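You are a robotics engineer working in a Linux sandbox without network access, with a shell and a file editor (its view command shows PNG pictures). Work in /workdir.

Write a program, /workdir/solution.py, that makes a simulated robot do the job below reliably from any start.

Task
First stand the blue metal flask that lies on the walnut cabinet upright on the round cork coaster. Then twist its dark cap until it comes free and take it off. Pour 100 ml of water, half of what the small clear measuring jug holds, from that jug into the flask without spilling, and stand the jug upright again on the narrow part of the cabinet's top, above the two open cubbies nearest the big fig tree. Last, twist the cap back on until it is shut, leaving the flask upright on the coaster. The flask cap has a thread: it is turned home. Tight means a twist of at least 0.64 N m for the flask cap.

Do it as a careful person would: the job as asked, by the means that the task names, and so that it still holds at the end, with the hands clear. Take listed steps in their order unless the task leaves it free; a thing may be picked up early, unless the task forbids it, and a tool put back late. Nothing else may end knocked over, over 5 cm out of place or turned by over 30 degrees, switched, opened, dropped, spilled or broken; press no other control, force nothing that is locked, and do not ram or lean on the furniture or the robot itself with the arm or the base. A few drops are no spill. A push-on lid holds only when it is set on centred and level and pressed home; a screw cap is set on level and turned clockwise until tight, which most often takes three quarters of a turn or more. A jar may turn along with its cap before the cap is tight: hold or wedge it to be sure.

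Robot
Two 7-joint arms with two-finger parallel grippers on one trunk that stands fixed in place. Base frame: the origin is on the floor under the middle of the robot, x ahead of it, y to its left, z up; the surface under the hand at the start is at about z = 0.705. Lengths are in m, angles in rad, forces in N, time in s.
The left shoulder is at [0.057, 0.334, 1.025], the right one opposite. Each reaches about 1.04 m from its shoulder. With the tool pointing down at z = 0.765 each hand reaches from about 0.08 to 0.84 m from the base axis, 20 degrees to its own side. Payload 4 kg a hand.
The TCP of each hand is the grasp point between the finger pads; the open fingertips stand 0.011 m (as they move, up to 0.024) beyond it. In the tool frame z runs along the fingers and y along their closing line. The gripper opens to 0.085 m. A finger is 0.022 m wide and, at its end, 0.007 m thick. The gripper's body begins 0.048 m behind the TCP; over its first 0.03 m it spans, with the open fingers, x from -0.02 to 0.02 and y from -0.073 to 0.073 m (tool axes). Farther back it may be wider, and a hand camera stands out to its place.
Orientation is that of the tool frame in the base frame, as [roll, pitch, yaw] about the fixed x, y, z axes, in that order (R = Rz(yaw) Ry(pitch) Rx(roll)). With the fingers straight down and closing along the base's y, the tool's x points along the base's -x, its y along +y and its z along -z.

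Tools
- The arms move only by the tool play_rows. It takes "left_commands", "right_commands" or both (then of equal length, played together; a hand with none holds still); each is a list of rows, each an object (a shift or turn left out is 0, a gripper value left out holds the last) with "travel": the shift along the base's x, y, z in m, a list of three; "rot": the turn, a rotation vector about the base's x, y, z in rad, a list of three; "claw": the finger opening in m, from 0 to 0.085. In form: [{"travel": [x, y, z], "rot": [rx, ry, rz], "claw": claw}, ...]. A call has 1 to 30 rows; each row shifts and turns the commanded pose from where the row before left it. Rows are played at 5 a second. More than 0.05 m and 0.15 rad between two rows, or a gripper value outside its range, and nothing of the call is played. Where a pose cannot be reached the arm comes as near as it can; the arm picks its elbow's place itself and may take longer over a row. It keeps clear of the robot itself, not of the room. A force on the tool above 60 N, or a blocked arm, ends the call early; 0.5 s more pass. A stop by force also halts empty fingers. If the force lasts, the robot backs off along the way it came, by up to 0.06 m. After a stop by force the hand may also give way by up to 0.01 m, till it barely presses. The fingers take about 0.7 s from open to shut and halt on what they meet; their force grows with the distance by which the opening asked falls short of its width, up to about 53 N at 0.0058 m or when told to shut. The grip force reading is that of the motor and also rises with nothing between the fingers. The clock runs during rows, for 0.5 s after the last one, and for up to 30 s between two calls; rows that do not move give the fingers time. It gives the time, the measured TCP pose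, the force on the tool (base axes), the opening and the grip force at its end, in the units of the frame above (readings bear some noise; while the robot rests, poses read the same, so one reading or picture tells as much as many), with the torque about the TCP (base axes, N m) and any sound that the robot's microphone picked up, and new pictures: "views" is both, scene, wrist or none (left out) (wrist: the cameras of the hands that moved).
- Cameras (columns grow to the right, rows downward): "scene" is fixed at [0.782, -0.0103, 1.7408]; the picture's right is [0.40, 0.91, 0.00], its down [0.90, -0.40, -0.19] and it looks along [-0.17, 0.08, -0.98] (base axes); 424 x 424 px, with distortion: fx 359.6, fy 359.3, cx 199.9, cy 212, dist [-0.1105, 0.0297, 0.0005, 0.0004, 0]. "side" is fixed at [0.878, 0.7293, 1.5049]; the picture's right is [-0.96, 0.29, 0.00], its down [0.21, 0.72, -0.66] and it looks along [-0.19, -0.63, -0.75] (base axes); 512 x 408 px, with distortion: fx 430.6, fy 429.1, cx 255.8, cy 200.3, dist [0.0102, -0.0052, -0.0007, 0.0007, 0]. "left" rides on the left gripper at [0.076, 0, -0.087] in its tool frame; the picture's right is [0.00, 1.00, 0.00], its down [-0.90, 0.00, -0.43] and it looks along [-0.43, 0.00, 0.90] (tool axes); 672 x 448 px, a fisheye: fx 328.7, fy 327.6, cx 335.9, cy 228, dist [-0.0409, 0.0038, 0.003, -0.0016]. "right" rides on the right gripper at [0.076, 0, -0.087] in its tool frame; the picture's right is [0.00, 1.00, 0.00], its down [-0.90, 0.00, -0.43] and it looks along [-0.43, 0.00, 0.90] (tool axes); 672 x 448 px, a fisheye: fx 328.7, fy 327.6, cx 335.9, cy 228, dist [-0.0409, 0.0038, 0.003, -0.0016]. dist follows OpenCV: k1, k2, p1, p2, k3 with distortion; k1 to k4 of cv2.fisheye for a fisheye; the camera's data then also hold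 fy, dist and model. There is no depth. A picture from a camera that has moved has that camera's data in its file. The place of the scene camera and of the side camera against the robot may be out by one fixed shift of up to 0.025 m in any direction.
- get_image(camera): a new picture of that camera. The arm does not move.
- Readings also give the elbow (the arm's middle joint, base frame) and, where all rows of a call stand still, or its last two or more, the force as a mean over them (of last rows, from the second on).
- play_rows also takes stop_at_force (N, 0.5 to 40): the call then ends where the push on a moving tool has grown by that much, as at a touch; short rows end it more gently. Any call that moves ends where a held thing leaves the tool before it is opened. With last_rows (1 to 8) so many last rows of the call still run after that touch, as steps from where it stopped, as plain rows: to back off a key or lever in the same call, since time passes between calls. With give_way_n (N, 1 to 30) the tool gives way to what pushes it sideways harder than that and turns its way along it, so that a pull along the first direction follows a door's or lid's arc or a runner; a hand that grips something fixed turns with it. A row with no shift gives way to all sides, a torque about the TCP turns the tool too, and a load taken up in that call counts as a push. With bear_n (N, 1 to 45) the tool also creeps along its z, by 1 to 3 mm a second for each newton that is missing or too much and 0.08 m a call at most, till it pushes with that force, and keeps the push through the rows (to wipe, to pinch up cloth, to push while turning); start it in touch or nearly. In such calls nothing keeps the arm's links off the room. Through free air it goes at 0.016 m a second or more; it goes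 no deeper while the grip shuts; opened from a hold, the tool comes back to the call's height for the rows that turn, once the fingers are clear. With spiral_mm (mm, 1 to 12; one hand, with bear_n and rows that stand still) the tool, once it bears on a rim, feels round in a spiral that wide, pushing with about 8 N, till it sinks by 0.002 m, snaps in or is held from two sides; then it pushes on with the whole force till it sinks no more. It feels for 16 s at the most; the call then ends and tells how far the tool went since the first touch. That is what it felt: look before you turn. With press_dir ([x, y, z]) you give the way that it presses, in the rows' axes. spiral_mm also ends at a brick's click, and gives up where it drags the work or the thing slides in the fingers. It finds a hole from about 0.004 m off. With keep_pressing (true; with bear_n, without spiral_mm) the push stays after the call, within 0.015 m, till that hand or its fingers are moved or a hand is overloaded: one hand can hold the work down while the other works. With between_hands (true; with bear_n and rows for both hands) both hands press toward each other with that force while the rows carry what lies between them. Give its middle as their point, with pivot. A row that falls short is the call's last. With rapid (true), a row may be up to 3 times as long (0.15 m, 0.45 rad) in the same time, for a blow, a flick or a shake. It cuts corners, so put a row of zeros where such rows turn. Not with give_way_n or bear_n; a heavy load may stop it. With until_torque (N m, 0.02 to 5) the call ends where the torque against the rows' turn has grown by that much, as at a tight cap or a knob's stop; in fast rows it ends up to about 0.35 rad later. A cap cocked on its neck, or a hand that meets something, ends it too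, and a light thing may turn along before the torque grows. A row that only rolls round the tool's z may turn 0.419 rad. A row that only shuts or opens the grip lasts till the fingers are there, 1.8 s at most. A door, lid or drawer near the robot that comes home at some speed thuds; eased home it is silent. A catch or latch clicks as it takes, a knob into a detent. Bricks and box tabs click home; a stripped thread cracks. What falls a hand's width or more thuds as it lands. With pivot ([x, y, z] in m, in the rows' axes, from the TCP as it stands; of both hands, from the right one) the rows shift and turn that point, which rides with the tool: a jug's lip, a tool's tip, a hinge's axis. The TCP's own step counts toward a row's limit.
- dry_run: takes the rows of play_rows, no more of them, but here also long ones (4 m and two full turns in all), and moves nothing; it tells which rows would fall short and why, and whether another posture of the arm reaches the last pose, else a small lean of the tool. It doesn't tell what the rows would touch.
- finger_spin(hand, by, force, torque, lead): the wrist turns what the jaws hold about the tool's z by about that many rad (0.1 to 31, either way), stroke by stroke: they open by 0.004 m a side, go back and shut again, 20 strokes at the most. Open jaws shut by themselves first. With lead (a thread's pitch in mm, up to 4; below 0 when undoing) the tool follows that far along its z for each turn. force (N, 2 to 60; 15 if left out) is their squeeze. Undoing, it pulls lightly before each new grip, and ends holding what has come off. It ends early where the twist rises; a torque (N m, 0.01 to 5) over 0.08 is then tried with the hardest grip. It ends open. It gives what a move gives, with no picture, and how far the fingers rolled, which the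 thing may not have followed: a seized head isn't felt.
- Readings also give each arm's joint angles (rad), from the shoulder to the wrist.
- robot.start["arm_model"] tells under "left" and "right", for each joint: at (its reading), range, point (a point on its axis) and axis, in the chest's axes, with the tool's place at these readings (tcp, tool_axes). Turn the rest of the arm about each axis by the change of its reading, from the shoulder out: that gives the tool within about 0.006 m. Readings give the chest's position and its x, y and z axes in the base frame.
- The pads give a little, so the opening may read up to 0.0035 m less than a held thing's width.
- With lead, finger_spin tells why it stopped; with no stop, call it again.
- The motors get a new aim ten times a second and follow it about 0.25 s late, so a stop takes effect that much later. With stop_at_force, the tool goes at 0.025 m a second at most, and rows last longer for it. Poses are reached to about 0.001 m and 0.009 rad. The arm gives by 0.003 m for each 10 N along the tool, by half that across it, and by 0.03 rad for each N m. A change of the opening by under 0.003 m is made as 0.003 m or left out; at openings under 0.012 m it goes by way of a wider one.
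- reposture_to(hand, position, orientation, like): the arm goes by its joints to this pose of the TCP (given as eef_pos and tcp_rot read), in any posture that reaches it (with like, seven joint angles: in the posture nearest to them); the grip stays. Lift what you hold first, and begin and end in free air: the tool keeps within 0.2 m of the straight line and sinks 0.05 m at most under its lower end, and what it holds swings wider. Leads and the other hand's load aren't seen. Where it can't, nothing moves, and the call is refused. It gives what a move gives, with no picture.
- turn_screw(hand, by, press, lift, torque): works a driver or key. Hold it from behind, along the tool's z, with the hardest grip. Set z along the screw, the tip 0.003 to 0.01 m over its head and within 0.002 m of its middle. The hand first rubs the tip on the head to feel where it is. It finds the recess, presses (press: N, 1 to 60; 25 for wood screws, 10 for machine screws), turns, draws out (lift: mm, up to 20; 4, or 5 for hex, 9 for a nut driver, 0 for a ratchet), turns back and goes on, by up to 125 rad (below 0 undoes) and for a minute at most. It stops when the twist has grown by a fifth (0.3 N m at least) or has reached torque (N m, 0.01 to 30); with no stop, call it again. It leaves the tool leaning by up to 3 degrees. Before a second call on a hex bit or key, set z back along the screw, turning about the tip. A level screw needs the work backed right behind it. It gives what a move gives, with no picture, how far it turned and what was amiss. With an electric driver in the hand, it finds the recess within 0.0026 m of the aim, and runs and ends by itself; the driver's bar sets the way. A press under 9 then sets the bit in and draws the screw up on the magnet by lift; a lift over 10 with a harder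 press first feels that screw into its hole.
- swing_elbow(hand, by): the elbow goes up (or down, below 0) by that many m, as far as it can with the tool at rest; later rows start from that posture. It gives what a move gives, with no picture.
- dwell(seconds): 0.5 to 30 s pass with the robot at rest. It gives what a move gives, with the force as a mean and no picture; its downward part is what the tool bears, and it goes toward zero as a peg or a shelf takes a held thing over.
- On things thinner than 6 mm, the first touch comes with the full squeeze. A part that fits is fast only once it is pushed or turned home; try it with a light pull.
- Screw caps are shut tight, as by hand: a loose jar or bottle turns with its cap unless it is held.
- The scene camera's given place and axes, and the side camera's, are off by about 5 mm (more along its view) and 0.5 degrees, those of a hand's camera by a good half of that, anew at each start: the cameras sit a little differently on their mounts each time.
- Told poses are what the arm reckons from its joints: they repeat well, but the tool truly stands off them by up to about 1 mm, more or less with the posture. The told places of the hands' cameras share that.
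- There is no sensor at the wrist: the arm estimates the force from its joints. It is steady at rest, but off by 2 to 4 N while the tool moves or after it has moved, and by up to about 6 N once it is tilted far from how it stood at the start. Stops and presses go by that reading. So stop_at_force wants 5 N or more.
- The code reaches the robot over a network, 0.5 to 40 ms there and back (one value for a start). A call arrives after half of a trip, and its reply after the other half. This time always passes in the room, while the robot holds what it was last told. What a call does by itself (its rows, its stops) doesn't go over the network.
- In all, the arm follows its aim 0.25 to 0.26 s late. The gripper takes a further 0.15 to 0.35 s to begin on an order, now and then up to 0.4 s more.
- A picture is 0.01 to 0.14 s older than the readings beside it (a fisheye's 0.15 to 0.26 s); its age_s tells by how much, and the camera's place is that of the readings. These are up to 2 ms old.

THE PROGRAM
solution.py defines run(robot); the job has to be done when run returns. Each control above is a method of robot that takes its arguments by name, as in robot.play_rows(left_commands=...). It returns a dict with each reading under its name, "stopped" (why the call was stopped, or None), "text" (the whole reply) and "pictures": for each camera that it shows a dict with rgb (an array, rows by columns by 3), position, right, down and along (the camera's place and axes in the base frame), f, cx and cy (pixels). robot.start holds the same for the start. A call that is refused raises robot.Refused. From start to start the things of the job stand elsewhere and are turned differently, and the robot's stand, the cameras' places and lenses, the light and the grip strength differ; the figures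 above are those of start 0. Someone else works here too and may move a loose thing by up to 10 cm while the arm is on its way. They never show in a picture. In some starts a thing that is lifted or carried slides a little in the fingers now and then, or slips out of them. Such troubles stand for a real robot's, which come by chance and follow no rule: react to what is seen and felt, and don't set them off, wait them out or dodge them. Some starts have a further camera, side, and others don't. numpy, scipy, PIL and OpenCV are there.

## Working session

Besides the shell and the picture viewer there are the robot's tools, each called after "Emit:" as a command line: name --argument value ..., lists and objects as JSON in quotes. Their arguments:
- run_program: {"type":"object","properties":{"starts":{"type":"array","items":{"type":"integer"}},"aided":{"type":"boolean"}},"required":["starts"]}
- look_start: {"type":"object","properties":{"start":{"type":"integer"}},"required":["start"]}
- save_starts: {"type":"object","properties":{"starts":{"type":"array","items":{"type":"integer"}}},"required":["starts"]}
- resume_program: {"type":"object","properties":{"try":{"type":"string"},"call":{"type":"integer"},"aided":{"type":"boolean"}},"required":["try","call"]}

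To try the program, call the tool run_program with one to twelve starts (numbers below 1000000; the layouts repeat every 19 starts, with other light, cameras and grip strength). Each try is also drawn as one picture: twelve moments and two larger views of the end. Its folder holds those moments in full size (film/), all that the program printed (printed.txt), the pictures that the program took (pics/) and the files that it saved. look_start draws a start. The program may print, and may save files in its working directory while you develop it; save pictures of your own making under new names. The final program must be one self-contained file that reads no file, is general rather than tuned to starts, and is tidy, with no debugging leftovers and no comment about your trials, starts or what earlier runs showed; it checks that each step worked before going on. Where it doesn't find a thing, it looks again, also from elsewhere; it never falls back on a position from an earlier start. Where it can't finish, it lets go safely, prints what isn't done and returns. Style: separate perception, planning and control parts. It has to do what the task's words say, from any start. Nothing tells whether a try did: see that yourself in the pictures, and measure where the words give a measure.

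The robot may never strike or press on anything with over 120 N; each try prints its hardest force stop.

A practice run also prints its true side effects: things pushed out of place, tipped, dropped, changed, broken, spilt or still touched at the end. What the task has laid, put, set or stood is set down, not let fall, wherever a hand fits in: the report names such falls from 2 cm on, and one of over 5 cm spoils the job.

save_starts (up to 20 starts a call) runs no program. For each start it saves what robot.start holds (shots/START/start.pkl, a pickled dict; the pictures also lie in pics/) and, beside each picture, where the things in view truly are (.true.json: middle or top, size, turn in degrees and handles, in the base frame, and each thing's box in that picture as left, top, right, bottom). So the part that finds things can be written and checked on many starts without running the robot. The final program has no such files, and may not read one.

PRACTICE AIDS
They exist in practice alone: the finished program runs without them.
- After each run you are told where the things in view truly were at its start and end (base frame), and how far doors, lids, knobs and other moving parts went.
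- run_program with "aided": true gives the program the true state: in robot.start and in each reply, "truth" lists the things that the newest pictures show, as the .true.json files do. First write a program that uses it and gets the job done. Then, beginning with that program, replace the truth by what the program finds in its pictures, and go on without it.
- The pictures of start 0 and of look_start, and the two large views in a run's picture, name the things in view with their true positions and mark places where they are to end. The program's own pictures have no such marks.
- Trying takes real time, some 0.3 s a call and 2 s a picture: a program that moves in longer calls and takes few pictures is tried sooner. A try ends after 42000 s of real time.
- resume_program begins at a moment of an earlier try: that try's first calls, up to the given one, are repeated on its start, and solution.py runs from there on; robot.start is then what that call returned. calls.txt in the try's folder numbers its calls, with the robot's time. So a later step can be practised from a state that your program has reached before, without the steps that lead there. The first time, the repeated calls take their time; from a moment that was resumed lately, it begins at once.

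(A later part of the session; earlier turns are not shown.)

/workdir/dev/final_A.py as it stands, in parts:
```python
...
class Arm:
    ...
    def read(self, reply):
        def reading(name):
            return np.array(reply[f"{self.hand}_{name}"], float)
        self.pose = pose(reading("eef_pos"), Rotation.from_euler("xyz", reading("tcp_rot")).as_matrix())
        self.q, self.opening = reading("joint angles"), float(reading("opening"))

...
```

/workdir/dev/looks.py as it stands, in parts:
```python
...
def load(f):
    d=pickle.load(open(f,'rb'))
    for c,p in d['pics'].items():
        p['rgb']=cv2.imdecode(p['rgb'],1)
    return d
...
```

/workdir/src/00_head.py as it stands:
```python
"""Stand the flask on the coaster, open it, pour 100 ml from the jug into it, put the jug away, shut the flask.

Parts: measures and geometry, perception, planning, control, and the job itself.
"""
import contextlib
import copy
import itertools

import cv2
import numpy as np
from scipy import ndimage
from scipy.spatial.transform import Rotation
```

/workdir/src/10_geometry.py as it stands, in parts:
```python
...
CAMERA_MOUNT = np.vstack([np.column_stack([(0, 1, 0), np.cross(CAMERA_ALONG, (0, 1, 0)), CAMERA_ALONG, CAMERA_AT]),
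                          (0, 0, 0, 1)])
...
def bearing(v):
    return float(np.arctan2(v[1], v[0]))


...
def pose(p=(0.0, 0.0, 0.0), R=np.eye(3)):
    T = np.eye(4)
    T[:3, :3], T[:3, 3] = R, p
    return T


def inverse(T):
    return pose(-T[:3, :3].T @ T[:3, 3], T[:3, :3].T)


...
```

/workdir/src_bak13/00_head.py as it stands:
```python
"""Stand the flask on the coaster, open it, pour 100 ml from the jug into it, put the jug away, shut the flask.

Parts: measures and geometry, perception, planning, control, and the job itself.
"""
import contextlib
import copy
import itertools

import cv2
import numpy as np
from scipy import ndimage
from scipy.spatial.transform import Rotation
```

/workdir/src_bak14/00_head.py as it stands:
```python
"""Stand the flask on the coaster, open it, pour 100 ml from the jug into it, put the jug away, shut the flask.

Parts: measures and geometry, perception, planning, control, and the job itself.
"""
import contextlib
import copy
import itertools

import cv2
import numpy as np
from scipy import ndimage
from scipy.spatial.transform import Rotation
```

View /workdir/runs/026_start1010/film.png

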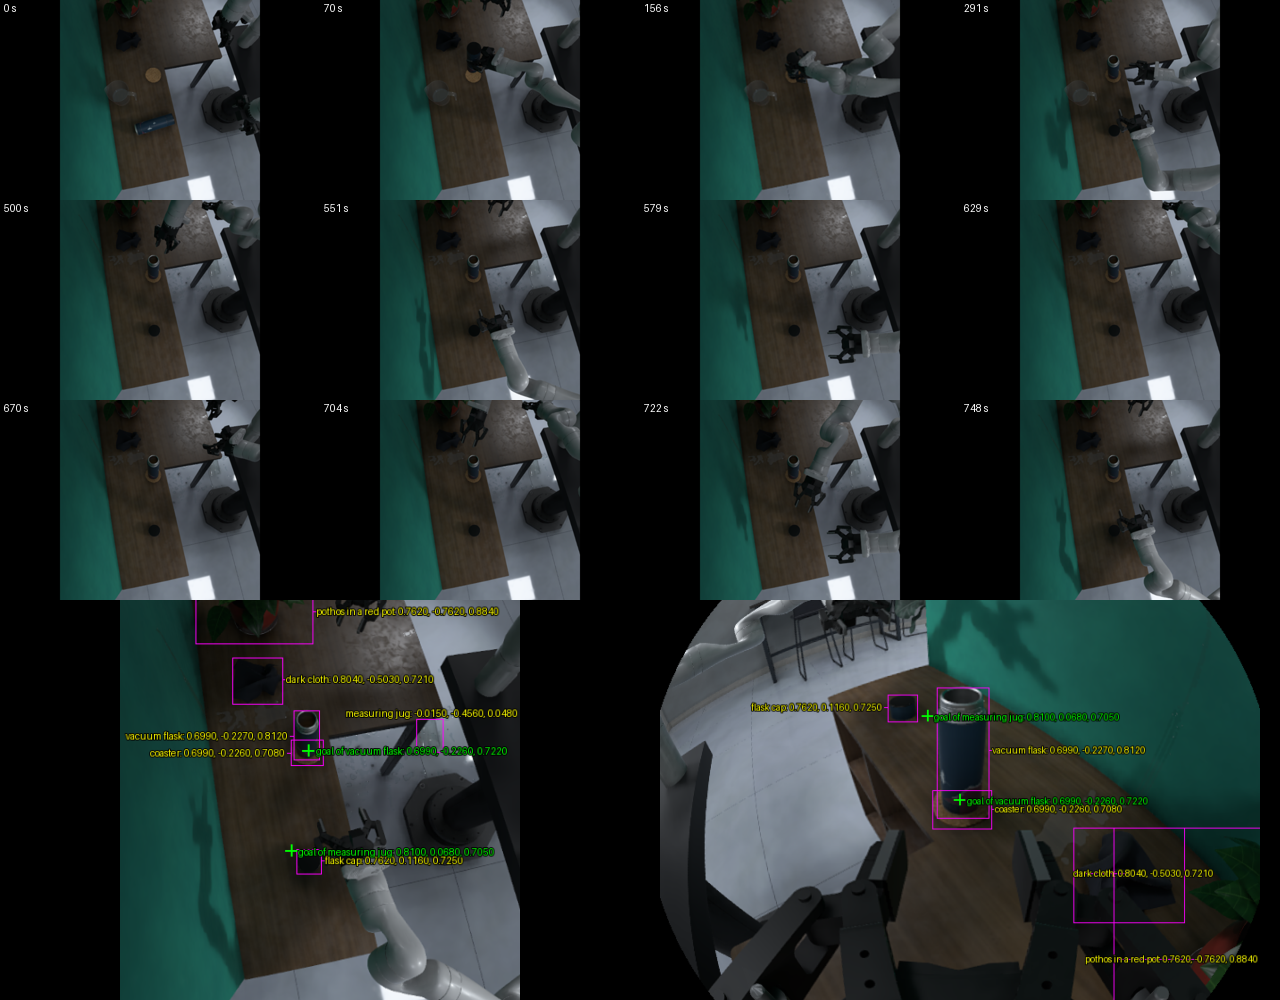

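View /workdir/runs/026_start1012/film.png

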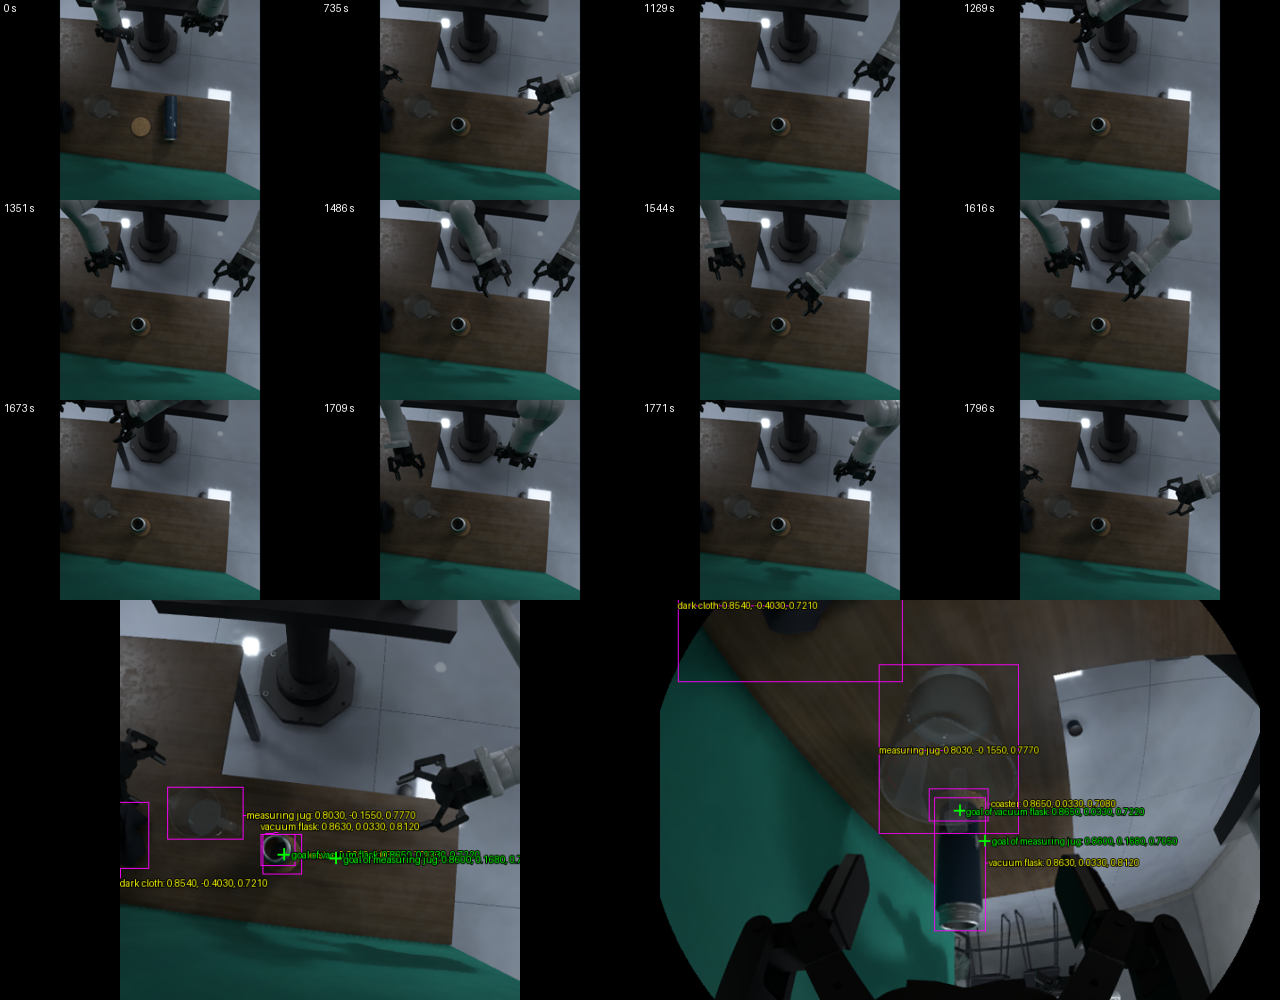

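```bash
cd /workdir; awk '$2>280 && $2<520' runs/026_start1010/calls.txt | awk '{printf "%s:%s:%s  ",$1,$2,substr($4,1,4)} END{print ""}'; ls runs/026_start1010/pics | grep png | tr '\n' ' '; cat runs/026_start1010/pics/$(ls runs/026_start1010/pics | grep json | sed -n 50p); cat tile.py
```

```text
162:280.8:play  163:283.3:play  164:284.3:dwel  165:284.3:get_  166:286.5:play  167:287.6:play  168:290.1:play  169:291.1:dwel  170:291.1:get_  171:291.2:get_  172:295.3:play  173:297.9:play  174:302.6:repo  175:307.4:repo  176:308.7:play  177:309.7:dwel  178:309.7:get_  179:313.0:play  180:314.3:play  181:315.8:play  182:316.8:dwel  183:316.8:get_  184:316.9:get_  185:325.5:play  186:329.2:play  187:330.1:play  188:331.1:dwel  189:331.1:get_  190:331.2:get_  191:338.0:play  192:339.7:play  193:341.2:play  194:342.2:dwel  195:342.2:get_  196:342.2:get_  197:347.2:play  198:348.2:dwel  199:348.2:get_  200:348.2:get_  201:352.6:play  202:354.0:play  203:355.5:play  204:356.5:dwel  205:356.6:get_  206:356.6:get_  207:361.4:play  208:362.4:dwel  209:362.4:get_  210:362.5:get_  211:366.8:play  212:368.1:play  213:369.6:play  214:370.6:dwel  215:370.7:get_  216:370.7:get_  217:375.5:play  218:376.6:dwel  219:376.6:get_  220:376.6:get_  221:380.8:play  222:382.1:play  223:383.7:play  224:384.8:dwel  225:384.8:get_  226:384.8:get_  227:389.1:play  228:390.1:dwel  229:390.1:get_  230:390.2:get_  231:394.4:play  232:395.7:play  233:397.2:play  234:398.2:dwel  235:398.2:get_  236:398.3:get_  237:402.5:play  238:403.5:dwel  239:403.5:get_  240:403.5:get_  241:407.8:play  242:408.9:play  243:410.4:play  244:411.4:dwel  245:411.4:get_  246:411.5:get_  247:415.7:play  248:416.7:dwel  249:416.7:get_  250:416.8:get_  251:420.9:play  252:422.3:play  253:423.8:play  254:424.8:dwel  255:424.8:get_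  256:424.9:get_  257:428.6:play  258:429.6:dwel  259:429.6:get_  260:429.6:get_  261:433.9:play  262:435.0:play  263:436.5:play  264:437.5:dwel  265:437.5:get_  266:437.6:get_  267:441.5:play  268:442.5:dwel  269:442.5:get_  270:442.6:get_  271:446.7:play  272:447.9:play  273:451.2:play  274:452.2:dwel  275:452.2:get_  276:452.2:get_  277:455.9:play  278:458.4:play  279:459.5:play  280:461.3:play  281:462.2:play  282:466.0:play  283:467.0:dwel  284:467.0:get_  285:468.0:get_  286:468.4:get_  287:476.3:play  288:478.5:play  289:479.5:dwel  290:479.6:get_  291:480.5:get_  292:485.9:play  293:486.9:dwel  294:486.9:get_  295:487.8:get_  296:490.6:play  297:494.4:repo  298:498.2:repo  299:499.2:dwel  300:499.3:get_  301:500.2:get_  302:504.9:play  303:505.9:play  304:506.9:dwel  305:506.9:get_  306:507.9:get_  307:511.1:play  308:512.1:dwel  309:512.1:get_  310:512.9:get_  
000_left.png 000_right.png 000_scene.png 000_side.png 004_right.png 007_left.png 008_scene.png 009_right.png 013_right.png 020_right.png 021_scene.png 030_left.png 038_scene.png 039_right.png 040_left.png 043_left.png 048_left.png 053_left.png 054_scene.png 063_right.png 070_left.png 181_left.png 186_left.png 191_left.png 195_left.png 201_right.png 202_scene.png 210_right.png 215_left.png 216_right.png 222_left.png 223_right.png 228_left.png 229_right.png 233_left.png 234_right.png 239_left.png 240_right.png 243_left.png 244_right.png 250_left.png 251_right.png 254_left.png 255_right.png 260_left.png 261_right.png 265_left.png 266_right.png 271_left.png 272_right.png 275_left.png 276_right.png 282_left.png 283_right.png 286_left.png 287_right.png 292_left.png 293_right.png 296_left.png 297_right.png 303_left.png 304_right.png 307_left.png 308_right.png 313_left.png 314_right.png 323_left.png 324_right.png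 325_scene.png 329_right.png 330_scene.png 333_left.png 334_scene.png 339_right.png 340_scene.png 344_left.png 345_scene.png 348_left.png 349_scene.png 353_right.png 354_scene.png 357_right.png 358_scene.png 361_left.png 362_scene.png 366_left.png 367_right.png 368_scene.png 371_right.png 372_scene.png 375_left.png 376_scene.png 379_left.png 380_scene.png 383_left.png 384_scene.png 387_right.png 388_scene.png 391_right.png 392_scene.png 395_left.png 396_scene.png 401_left.png 402_right.png 403_scene.png 406_right.png 407_scene.png 411_left.png 412_scene.png 416_right.png 417_scene.png 420_left.png 421_scene.png 424_left.png 425_scene.png 428_right.png 429_scene.png 432_right.png 433_scene.png 436_left.png 437_scene.png 442_left.png 443_right.png 444_scene.png 447_right.png 448_scene.png 451_left.png 452_scene.png 455_right.png 456_scene.png 459_left.png 460_scene.png 463_left.png 464_scene.png 467_right.png 468_scene.png 471_right.png 472_scene.png 476_left.png 477_scene.png {"position": [0.2037, -0.6577, 1.0169], "right": [0.1561, -0.9878, 0.0034], "down": [-0.9354, -0.1489, -0.3207], "along": [0.3173, 0.0469, -0.9472], "f": 328.7, "cx": 335.9, "cy": 228.0, "fy": 327.6, "dist": [-0.0409, 0.0038, 0.003, -0.0016], "model": "fisheye", "age_s": 0.208}import sys, cv2, numpy as np
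# tile.py out ncol scale files...
out=sys.argv[1]; ncol=int(sys.argv[2]); sc=float(sys.argv[3]); ims=[]
for f in sys.argv[4:]:
    im=cv2.imread(f); im=(255*(im/255.)**0.7).astype(np.uint8); im=cv2.resize(im,None,fx=sc,fy=sc,interpolation=cv2.INTER_AREA if sc<1 else cv2.INTER_CUBIC)
    p=f.split('/'); cv2.putText(im,(p[1] if len(p)>2 else '')+' '+p[-1][:-4],(5,14),0,0.45,(0,255,255),1); ims.append(im)
H=max(i.shape[0] for i in ims);W=max(i.shape[1] for i in ims)
ims=[cv2.copyMakeBorder(i,0,H-i.shape[0],0,W-i.shape[1],0) for i in ims]
while len(ims)%ncol: ims.append(ims[0]*0)
cv2.imwrite(out,np.vstack([np.hstack(ims[i:i+ncol]) for i in range(0,len(ims),ncol)]))
```

```bash
cd /workdir; awk '$2>150 && $2<330' runs/026_start1012/calls.txt | awk '{printf "%s:%s:%s  ",$1,$2,substr($4,1,4)} END{print ""}'; ls runs/026_start1012/pics | grep png | head -60 | tr '\n' ' '
```

```text
81:151.6:play  82:153.3:play  83:154.9:play  84:156.0:play  85:158.4:play  86:160.3:play  87:162.8:play  88:164.4:play  89:165.9:play  90:166.8:play  91:169.2:play  92:170.3:dwel  93:170.3:get_  94:172.1:play  95:174.1:play  96:178.2:play  97:180.0:play  98:182.5:play  99:183.7:play  100:186.2:play  101:189.0:play  102:194.5:play  103:195.5:dwel  104:195.5:get_  105:195.7:get_  106:195.8:get_  107:200.3:play  108:201.3:dwel  109:201.4:get_  110:203.3:play  111:204.4:dwel  112:204.4:get_  113:211.5:play  114:212.5:dwel  115:212.6:get_  116:213.1:get_  117:216.9:play  118:217.9:dwel  119:217.9:get_  120:219.8:get_  121:225.6:play  122:226.6:play  123:227.6:dwel  124:227.6:get_  125:228.6:get_  126:236.0:play  127:237.1:dwel  128:237.1:get_  129:238.3:get_  130:245.2:play  131:246.2:dwel  132:246.2:get_  133:250.9:get_  134:256.8:play  135:257.8:dwel  136:257.8:get_  137:259.0:get_  138:265.1:play  139:266.2:dwel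  140:266.2:get_  141:267.1:get_  142:279.0:play  143:280.5:play  144:281.5:play  145:282.5:dwel  146:282.5:get_  147:285.4:get_  148:293.2:play  149:294.2:dwel  150:294.2:get_  151:297.6:get_  152:305.7:play  153:309.0:play  154:310.0:dwel  155:310.0:get_  156:310.2:get_  157:314.7:play  158:315.7:dwel  159:315.8:get_  160:318.5:play  161:319.6:dwel  162:319.6:get_  163:320.6:get_  164:321.2:get_  165:327.7:play  166:328.8:dwel  167:328.8:get_  
000_left.png 000_right.png 000_scene.png 000_side.png 004_right.png 008_left.png 009_scene.png 010_right.png 013_right.png 017_right.png 018_scene.png 023_left.png 031_scene.png 032_right.png 033_left.png 036_left.png 043_left.png 048_left.png 049_scene.png 063_right.png 070_left.png 118_left.png 131_left.png 132_scene.png 133_right.png 136_right.png 139_left.png 143_left.png 144_scene.png 147_left.png 148_scene.png 152_right.png 153_scene.png 156_right.png 157_scene.png 160_left.png 161_scene.png 164_left.png 165_scene.png 168_right.png 169_scene.png 175_right.png 176_scene.png 179_left.png 180_scene.png 184_left.png 185_scene.png 188_right.png 191_left.png 192_right.png 193_scene.png 196_left.png 197_scene.png 200_right.png 201_scene.png 204_right.png 205_scene.png 208_left.png 209_scene.png 212_left.png 
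```

```bash
cd /workdir; python3 - <<'E'
import json,glob,numpy as np
from scipy.spatial.transform import Rotation
exec(open('src/00_head.py').read()); exec(open('src/10_geometry.py').read())
for f in sorted(glob.glob('runs/026_start1010/pics/*_right.json')):
    k=int(f.split('/')[-1][:3])
    if 195<k<345:
        p=json.load(open(f)); T=pose(p['position'],Rotation.from_matrix(np.array([p['right'],p['down'],p['along']]).T).as_matrix())@inverse(CAMERA_MOUNT)
        print(k,T[:3,3].round(3),'yaw %.0f pitch %.0f'%(np.degrees(bearing(T[:3,2])),-np.degrees(np.arcsin(T[2,2]))),'x',T[:3,0].round(2))
E
P=runs/026_start1010/pics; python3 tile.py v/a.png 4 0.55 $P/{210_right,216_right,215_left,223_right,222_left,229_right,228_left,240_right,261_right,283_right,304_right,308_right,307_left,314_right,313_left,324_right}.png
```

```text
201 [ 0.608 -0.192  0.792] yaw -21 pitch 12 x [ 0.19 -0.07  0.98]
210 [ 0.757 -0.069  0.884] yaw -17 pitch 48 x [ 0.71 -0.23  0.67]
216 [ 0.818 -0.083  0.84 ] yaw -21 pitch 48 x [ 0.7  -0.27  0.67]
223 [ 0.522 -0.523  1.089] yaw 24 pitch 48 x [0.68 0.29 0.67]
229 [ 0.522 -0.528  0.916] yaw 23 pitch 45 x [0.65 0.28 0.71]
234 [ 0.414 -0.544  0.92 ] yaw 6 pitch 47 x [0.73 0.08 0.68]
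240 [ 0.412 -0.544  0.908] yaw 6 pitch 45 x [0.71 0.08 0.7 ]
244 [ 0.316 -0.56   0.912] yaw 15 pitch 47 x [0.71 0.19 0.68]
251 [ 0.314 -0.566  0.906] yaw 14 pitch 46 x [0.69 0.19 0.69]
255 [ 0.216 -0.61   0.91 ] yaw 14 pitch 47 x [0.71 0.19 0.68]
261 [ 0.211 -0.617  0.905] yaw 14 pitch 46 x [0.7  0.18 0.7 ]
266 [ 0.214 -0.651  0.907] yaw 10 pitch 47 x [0.72 0.13 0.68]
272 [ 0.209 -0.657  0.902] yaw 9 pitch 46 x [0.71 0.11 0.7 ]
276 [ 0.214 -0.651  0.904] yaw 9 pitch 47 x [0.72 0.12 0.68]
283 [ 0.21  -0.656  0.899] yaw 9 pitch 45 x [0.7  0.11 0.7 ]
287 [ 0.215 -0.651  0.902] yaw 10 pitch 47 x [0.72 0.12 0.68]
293 [ 0.212 -0.656  0.901] yaw 9 pitch 46 x [0.71 0.11 0.69]
297 [ 0.214 -0.651  0.904] yaw 9 pitch 47 x [0.72 0.12 0.68]
304 [ 0.209 -0.655  0.899] yaw 8 pitch 46 x [0.71 0.12 0.7 ]
308 [ 0.215 -0.651  0.902] yaw 10 pitch 47 x [0.72 0.12 0.68]
314 [ 0.218 -0.647  0.795] yaw 10 pitch 48 x [0.74 0.13 0.66]
324 [ 0.533 -0.457  0.98 ] yaw 54 pitch 23 x [0.23 0.31 0.92]
329 [ 0.231 -0.533  1.038] yaw -51 pitch 86 x [-0.65  0.76 -0.08]
339 [ 0.651 -0.246  0.996] yaw 34 pitch 71 x [-0.78 -0.54 -0.33]
```

View /workdir/v/a.png

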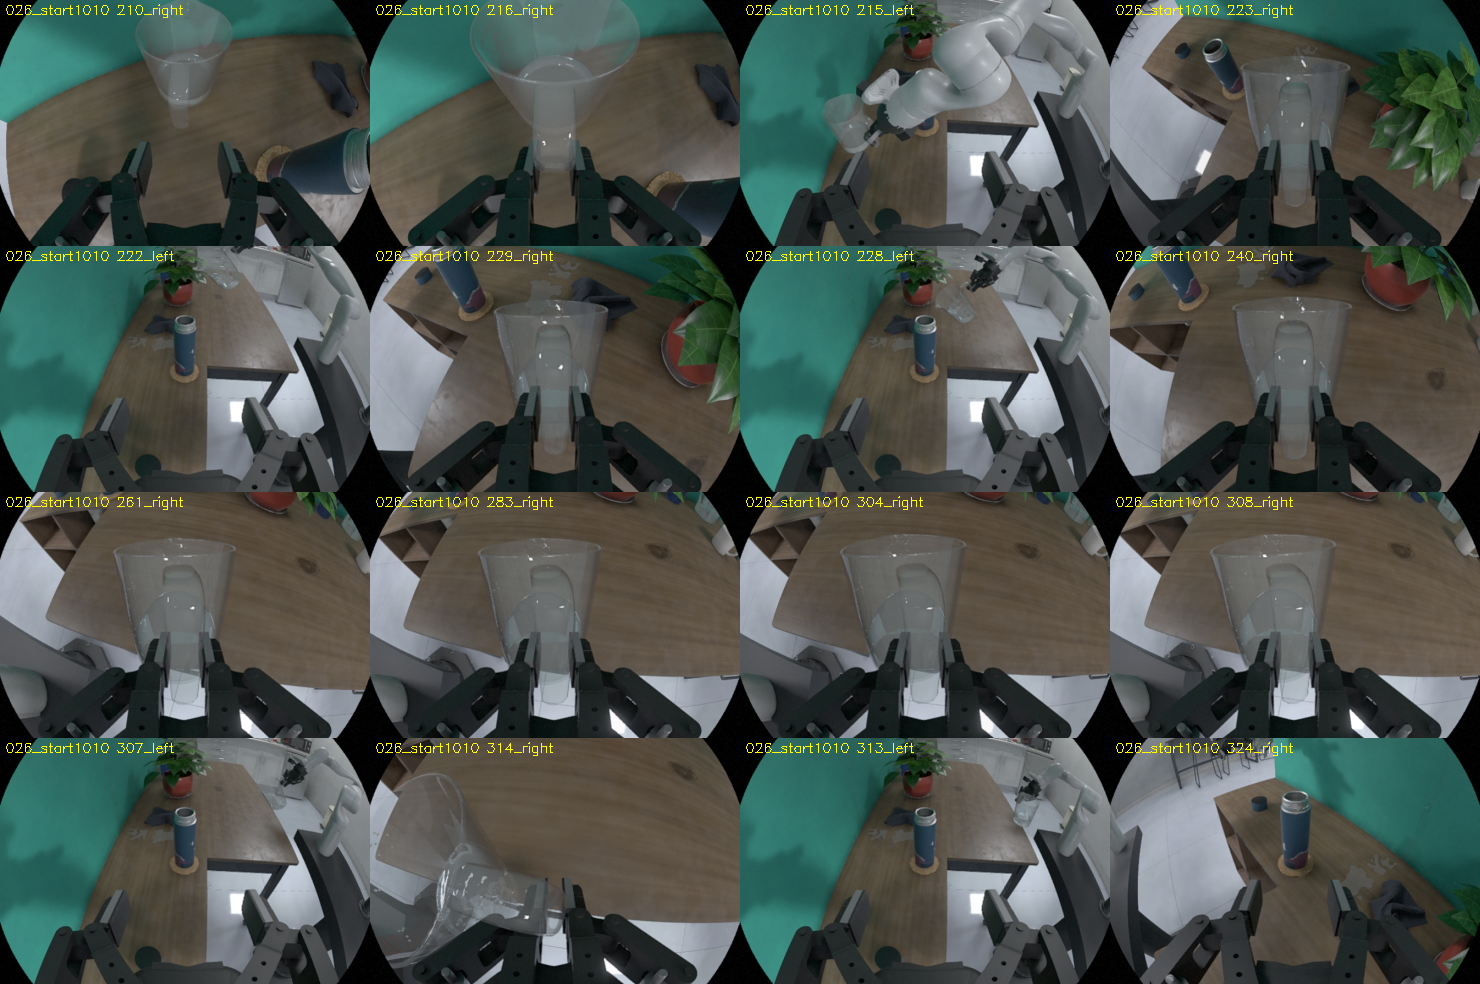

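```bash
cd /workdir; cat dev/slides2.py; python3 dev/slides2.py runs/02[0-5]_* runs/01[6-9]_* 2>&1 | tail -80
```

```text
import re,glob,sys,os,numpy as np
n=0
for d in sorted(sum((glob.glob('runs/%s_*'%r) for r in sys.argv[1:]),[])):
    f=d+'/log.txt' if os.path.exists(d+'/log.txt') else d+'/printed.txt'
    prev={}; out=[]; fake=False; n+=1; since={}
    for l in open(f):
        if l.startswith('FAKE slip'): fake=True
        if l.startswith('Trouble'): fake=False; prev={}
        m=re.search(r'#(\d+) t([\d.]+) (\w+) (\w) n(\d+) \[(.*?)\] o([\d.]+)',l)
        if not m or fake: continue
        h=re.search(r'HELD (\w+) d\[(.*?)\] dt(-?\d+)( dy(-?\d+))?',l); hand=m[4]
        if not h:
            prev[hand]=None; continue
        if m[5]=='1' and m[3]=='play' and float(m[7])>0.07: prev[hand]=None; continue
        t=float(m[2]); v=np.array([*map(float,h[2].split(',')),float(h[3]),float(h[5] or 0)])
        p=prev.get(hand) or (np.zeros(5),t)
        if not prev.get(hand): since[hand]=t
        dv=v-p[0]
        if np.hypot(dv[0],dv[2])>=4.5 and np.hypot(v[0],v[2])>np.hypot(p[0][0],p[0][2]) or abs(dv[3])>=5 and abs(v[3])>abs(p[0][3]):
            out.append('%s#%s(+%.0f) %.0fmm %ddeg%s'%(h[1],m[1],t-since[hand],np.hypot(dv[0],dv[2]),dv[3],' OUT' if 'left the tool' in l else ''))
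        prev[hand]=(v,t)
    if out: print(d[5:],' | '.join(out))
print(n)
0
```

```bash
cd /workdir; P=runs/026_start1012/pics; python3 tile.py v/a.png 3 0.7 $P/{070_left,118_left,131_left,132_scene,133_right,136_right}.png; python3 - <<'E'
import json,glob,numpy as np
from scipy.spatial.transform import Rotation
exec(open('src/00_head.py').read()); exec(open('src/10_geometry.py').read())
for f in sorted(glob.glob('runs/026_start1012/pics/*_left.json')):
    k=int(f.split('/')[-1][:3])
    if 60<k<140:
        p=json.load(open(f)); T=pose(p['position'],Rotation.from_matrix(np.array([p['right'],p['down'],p['along']]).T).as_matrix())@inverse(CAMERA_MOUNT)
        print(k,T[:3,3].round(3),'yaw %.0f pitch %.0f'%(np.degrees(bearing(T[:3,2])),-np.degrees(np.arcsin(T[2,2]))),'x',T[:3,0].round(2))
E
```

```text
70 [0.82  0.09  0.984] yaw -55 pitch 45 x [ 0.4  -0.58  0.71]
118 [0.862 0.032 0.962] yaw -55 pitch 45 x [ 0.4  -0.58  0.71]
131 [0.743 0.29  0.978] yaw -66 pitch 23 x [ 0.16 -0.35  0.92]
139 [0.78  0.102 0.958] yaw -41 pitch 39 x [ 0.48 -0.41  0.77]
```

View /workdir/v/a.png

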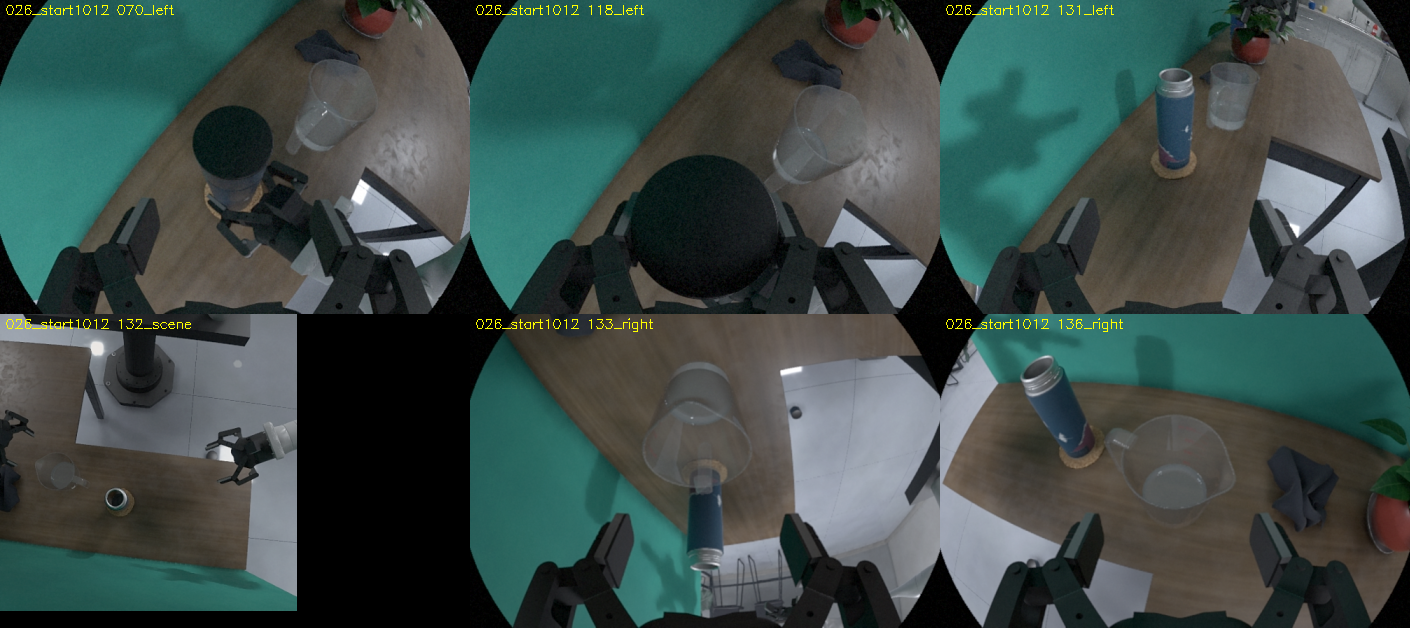

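```bash
cd /workdir; python3 dev/slides2.py 013 014 015 016 017 018 019 020 021 022 023 024 025 2>&1 | cut -c1-420
```

```text
013_start39 flask#11(+3) 13mm 0deg
013_start42 jug#10(+0) 27mm 18deg | flask#24(+0) 6mm -2deg | flask#25(+3) 0mm 6deg | flask#30(+7) 5mm 0deg
013_start50 jug#105(+0) 5mm 1deg | cap#178(+0) 6mm 0deg | cap#182(+0) 5mm 0deg
013_start51 flask#10(+0) 13mm -5deg | flask#11(+3) 4mm 17deg
013_start53 jug#106(+0) 5mm 1deg | cap#174(+0) 6mm 0deg
013_start56 jug#92(+0) 21mm 2deg | jug#109(+27) 6mm 2deg
014_start56 jug#9(+0) 5mm 2deg | jug#11(+7) 7mm 1deg | jug#32(+49) 6mm 4deg
016_start59 jug#11(+0) 9mm 2deg | jug#133(+34) 6mm 0deg | cap#166(+0) 9mm 0deg | cap#229(+0) 5mm 0deg
016_start60 cap#223(+0) 5mm 0deg
016_start66 jug#138(+0) 7mm 4deg | jug#170(+11) 10mm 0deg | cap#297(+0) 5mm 0deg
016_start69 flask#106(+144) 25mm 0deg
018_start64 jug#65(+12) 6mm 0deg
018_start65 jug#67(+11) 5mm 0deg | jug#75(+35) 7mm 0deg
018_start66 jug#69(+11) 9mm 1deg
018_start70 jug#62(+10) 5mm 0deg
019_start62 jug#41(+52) 6mm 0deg
019_start64 jug#43(+13) 6mm 0deg
019_start65 jug#19(+0) 7mm 1deg | jug#44(+12) 6mm 1deg | jug#56(+40) 5mm 0deg
019_start66 jug#17(+0) 11mm 6deg
019_start68 jug#23(+13) 9mm 1deg | jug#38(+44) 6mm 1deg
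019_start70 jug#41(+10) 5mm 0deg
020_start66 cap#260(+0) 6mm 0deg
020_start69 flask#293(+101) 23mm 23deg | flask#297(+108) 39mm -9deg
021_start57 cap#233(+0) 6mm 0deg
021_start59 cap#233(+0) 6mm 0deg
021_start61 jug#162(+11) 5mm 0deg | cap#259(+0) 5mm 0deg
021_start63 cap#335(+0) 6mm 0deg | cap#339(+0) 6mm 0deg
021_start65 jug#123(+0) 6mm 1deg | jug#165(+43) 6mm 1deg
021_start66 cap#126(+3) 7mm 0deg | cap#242(+0) 6mm 0deg | cap#260(+33) 5mm 2deg | cap#351(+0) 5mm 0deg
021_start67 cap#295(+0) 5mm 0deg | cap#299(+0) 5mm 0deg | cap#303(+0) 5mm 0deg | cap#307(+0) 5mm 0deg | cap#311(+0) 5mm 0deg | cap#315(+0) 5mm 0deg | cap#319(+0) 5mm 0deg | cap#323(+0) 5mm 0deg | cap#327(+0) 5mm 0deg | cap#331(+0) 5mm 0deg | cap#335(+0) 6mm 0deg | cap#339(+0) 5mm 0deg | cap#343(+0) 6mm 0deg
021_start69 cap#233(+0) 5mm 0deg
021_start70 cap#221(+0) 5mm 0deg
022_start60 cap#109(+0) 5mm 0deg
022_start62 flask#18(+0) 5mm -2deg | flask#19(+3) 1mm 6deg | cap#82(+3) 30mm 5deg | cap#85(+8) 8mm 25deg | cap#89(+15) 35mm -30deg OUT | jug#167(+12) 9mm 1deg
022_start63 cap#344(+0) 5mm 0deg | cap#348(+0) 5mm 0deg | cap#352(+0) 6mm 0deg | cap#356(+0) 5mm 0deg | cap#360(+0) 6mm 0deg
022_start64 jug#142(+13) 6mm 0deg | cap#217(+0) 5mm 0deg | cap#221(+0) 6mm 0deg
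022_start65 jug#119(+0) 5mm 1deg | jug#148(+14) 11mm 2deg | cap#232(+0) 5mm 0deg
022_start67 flask#35(+7) 5mm 0deg | cap#366(+0) 5mm 0deg | cap#370(+0) 5mm 0deg | cap#378(+0) 5mm 0deg | cap#382(+0) 5mm 0deg | cap#386(+0) 5mm 0deg | cap#390(+0) 5mm 0deg | cap#394(+0) 6mm 0deg | cap#398(+0) 7mm 0deg
022_start68 cap#76(+12) 129mm -1deg OUT | jug#145(+34) 5mm 0deg
022_start69 cap#249(+0) 5mm 0deg
022_start74 cap#218(+0) 5mm 0deg
023_start21 cap#86(+4) 7mm 0deg
023_start39 flask#16(+3) 6mm 1deg | jug#135(+0) 5mm 1deg
023_start42 jug#17(+0) 48mm 1deg | flask#63(+0) 6mm -2deg | flask#64(+3) 0mm 5deg | cap#147(+10) 237mm 0deg OUT | cap#320(+0) 82mm 0deg OUT | cap#352(+0) 20mm 3deg | cap#354(+5) 189mm 174deg OUT | cap#355(+0) 255mm 179deg
023_start51 jug#173(+15) 5mm -1deg
023_start62 flask#18(+0) 5mm -1deg | cap#209(+56) 8mm 1deg | cap#225(+0) 14mm 0deg | cap#289(+0) 5mm 0deg | cap#293(+0) 5mm 0deg | cap#297(+0) 7mm 0deg | cap#301(+0) 5mm 0deg
023_start66 jug#172(+0) 6mm 3deg | jug#205(+12) 9mm 1deg | cap#365(+0) 5mm 0deg
023_start68 cap#211(+49) 5mm 1deg | cap#228(+5) 5mm 1deg
023_start69 cap#257(+0) 5mm 0deg
023_start77 cap#318(+0) 5mm 0deg
024_start42 jug#35(+17) 6mm 0deg | jug#169(+12) 7mm 1deg | jug#180(+37) 6mm 0deg
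024_start62 jug#122(+0) 7mm 0deg | jug#142(+39) 5mm 0deg | jug#151(+56) 6mm 0deg
024_start68 jug#109(+7) 5mm 3deg | cap#215(+54) 7mm 2deg
024_start82 cap#360(+0) 5mm 0deg | cap#368(+0) 5mm 1deg | cap#372(+0) 5mm 1deg | cap#376(+0) 6mm 1deg | cap#380(+0) 5mm 1deg | cap#384(+0) 6mm 1deg | cap#388(+0) 6mm 1deg | cap#392(+0) 6mm 1deg | cap#396(+0) 8mm 1deg | cap#400(+0) 7mm 2deg | cap#404(+0) 7mm 1deg | cap#408(+0) 5mm 1deg
024_start83 flask#24(+0) 5mm -2deg | jug#150(+13) 9mm 1deg | jug#163(+44) 10mm 1deg | cap#209(+0) 9mm 0deg
024_start84 jug#127(+0) 5mm 0deg | cap#270(+0) 5mm 0deg
024_start85 cap#335(+0) 5mm 0deg
024_start86 cap#153(+13) 111mm 0deg OUT | cap#154(+0) 148mm 0deg | jug#229(+47) 5mm 0deg | cap#331(+0) 5mm 0deg | cap#351(+0) 6mm 0deg | cap#355(+0) 5mm 0deg
024_start88 cap#264(+0) 5mm 0deg
024_start90 flask#22(+0) 5mm -1deg | cap#86(+14) 88mm 89deg OUT | cap#87(+0) 128mm 89deg | cap#251(+0) 20mm 87deg
024_start95 cap#92(+13) 140mm 169deg OUT | cap#93(+0) 186mm 178deg | jug#128(+7) 34mm 24deg | cap#210(+0) 0mm 179deg | cap#214(+4) 14mm 0deg | cap#231(+0) 1mm 179deg | cap#234(+3) 17mm -2deg | cap#251(+0) 25mm 168deg | cap#260(+11) 8mm -3deg | cap#271(+0) 1mm 179deg | cap#274(+4) 17mm -2deg | cap#318(+0) 0mm 179deg | cap#323(+10) 1mm 44deg | cap#326(+15) 5mm -3deg | cap#330(+21) 8mm 0deg | cap#352(+0) 0mm 179deg | ca
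025_start20 cap#97(+3) 6mm 1deg
025_start21 cap#231(+0) 5mm 0deg | cap#235(+0) 6mm 0deg
025_start22 flask#18(+3) 6mm 1deg | cap#202(+0) 61mm 1deg OUT | cap#203(+0) 101mm 1deg | cap#232(+0) 61mm 2deg OUT | cap#233(+0) 101mm 2deg | cap#308(+0) 19mm 11deg | cap#354(+57) 7mm 0deg | cap#371(+0) 15mm 0deg | cap#399(+11) 5mm 2deg
025_start25 cap#161(+4) 45mm 0deg OUT | cap#236(+0) 71mm 166deg OUT | cap#265(+1) 5mm -1deg | cap#384(+0) 5mm 0deg | cap#388(+0) 5mm 0deg | cap#392(+0) 6mm 1deg | cap#396(+0) 6mm 1deg | cap#400(+0) 6mm 1deg | cap#404(+0) 7mm 1deg | cap#408(+0) 7mm 1deg | cap#412(+0) 8mm 1deg | cap#416(+0) 9mm 1deg | cap#420(+0) 8mm 1deg
025_start26 flask#17(+0) 6mm -2deg | flask#18(+3) 0mm 5deg
025_start27 flask#27(+10) 5mm 0deg | cap#89(+14) 169mm 179deg OUT | cap#90(+0) 209mm 179deg
025_start28 flask#17(+0) 5mm 0deg | cap#182(+12) 5mm 0deg
025_start29 cap#303(+0) 6mm 0deg | cap#311(+0) 5mm 0deg | cap#319(+0) 5mm 0deg | cap#323(+0) 6mm 0deg | cap#327(+0) 6mm 0deg | cap#331(+0) 6mm 0deg | cap#335(+0) 6mm 0deg
025_start31 cap#102(+25) 135mm 111deg OUT | flask#267(+14) 7mm 0deg | flask#339(+172) 7mm 0deg
025_start33 flask#17(+3) 6mm 5deg | cap#83(+22) 35mm 0deg OUT
025_start36 cap#230(+0) 5mm 0deg
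111
```

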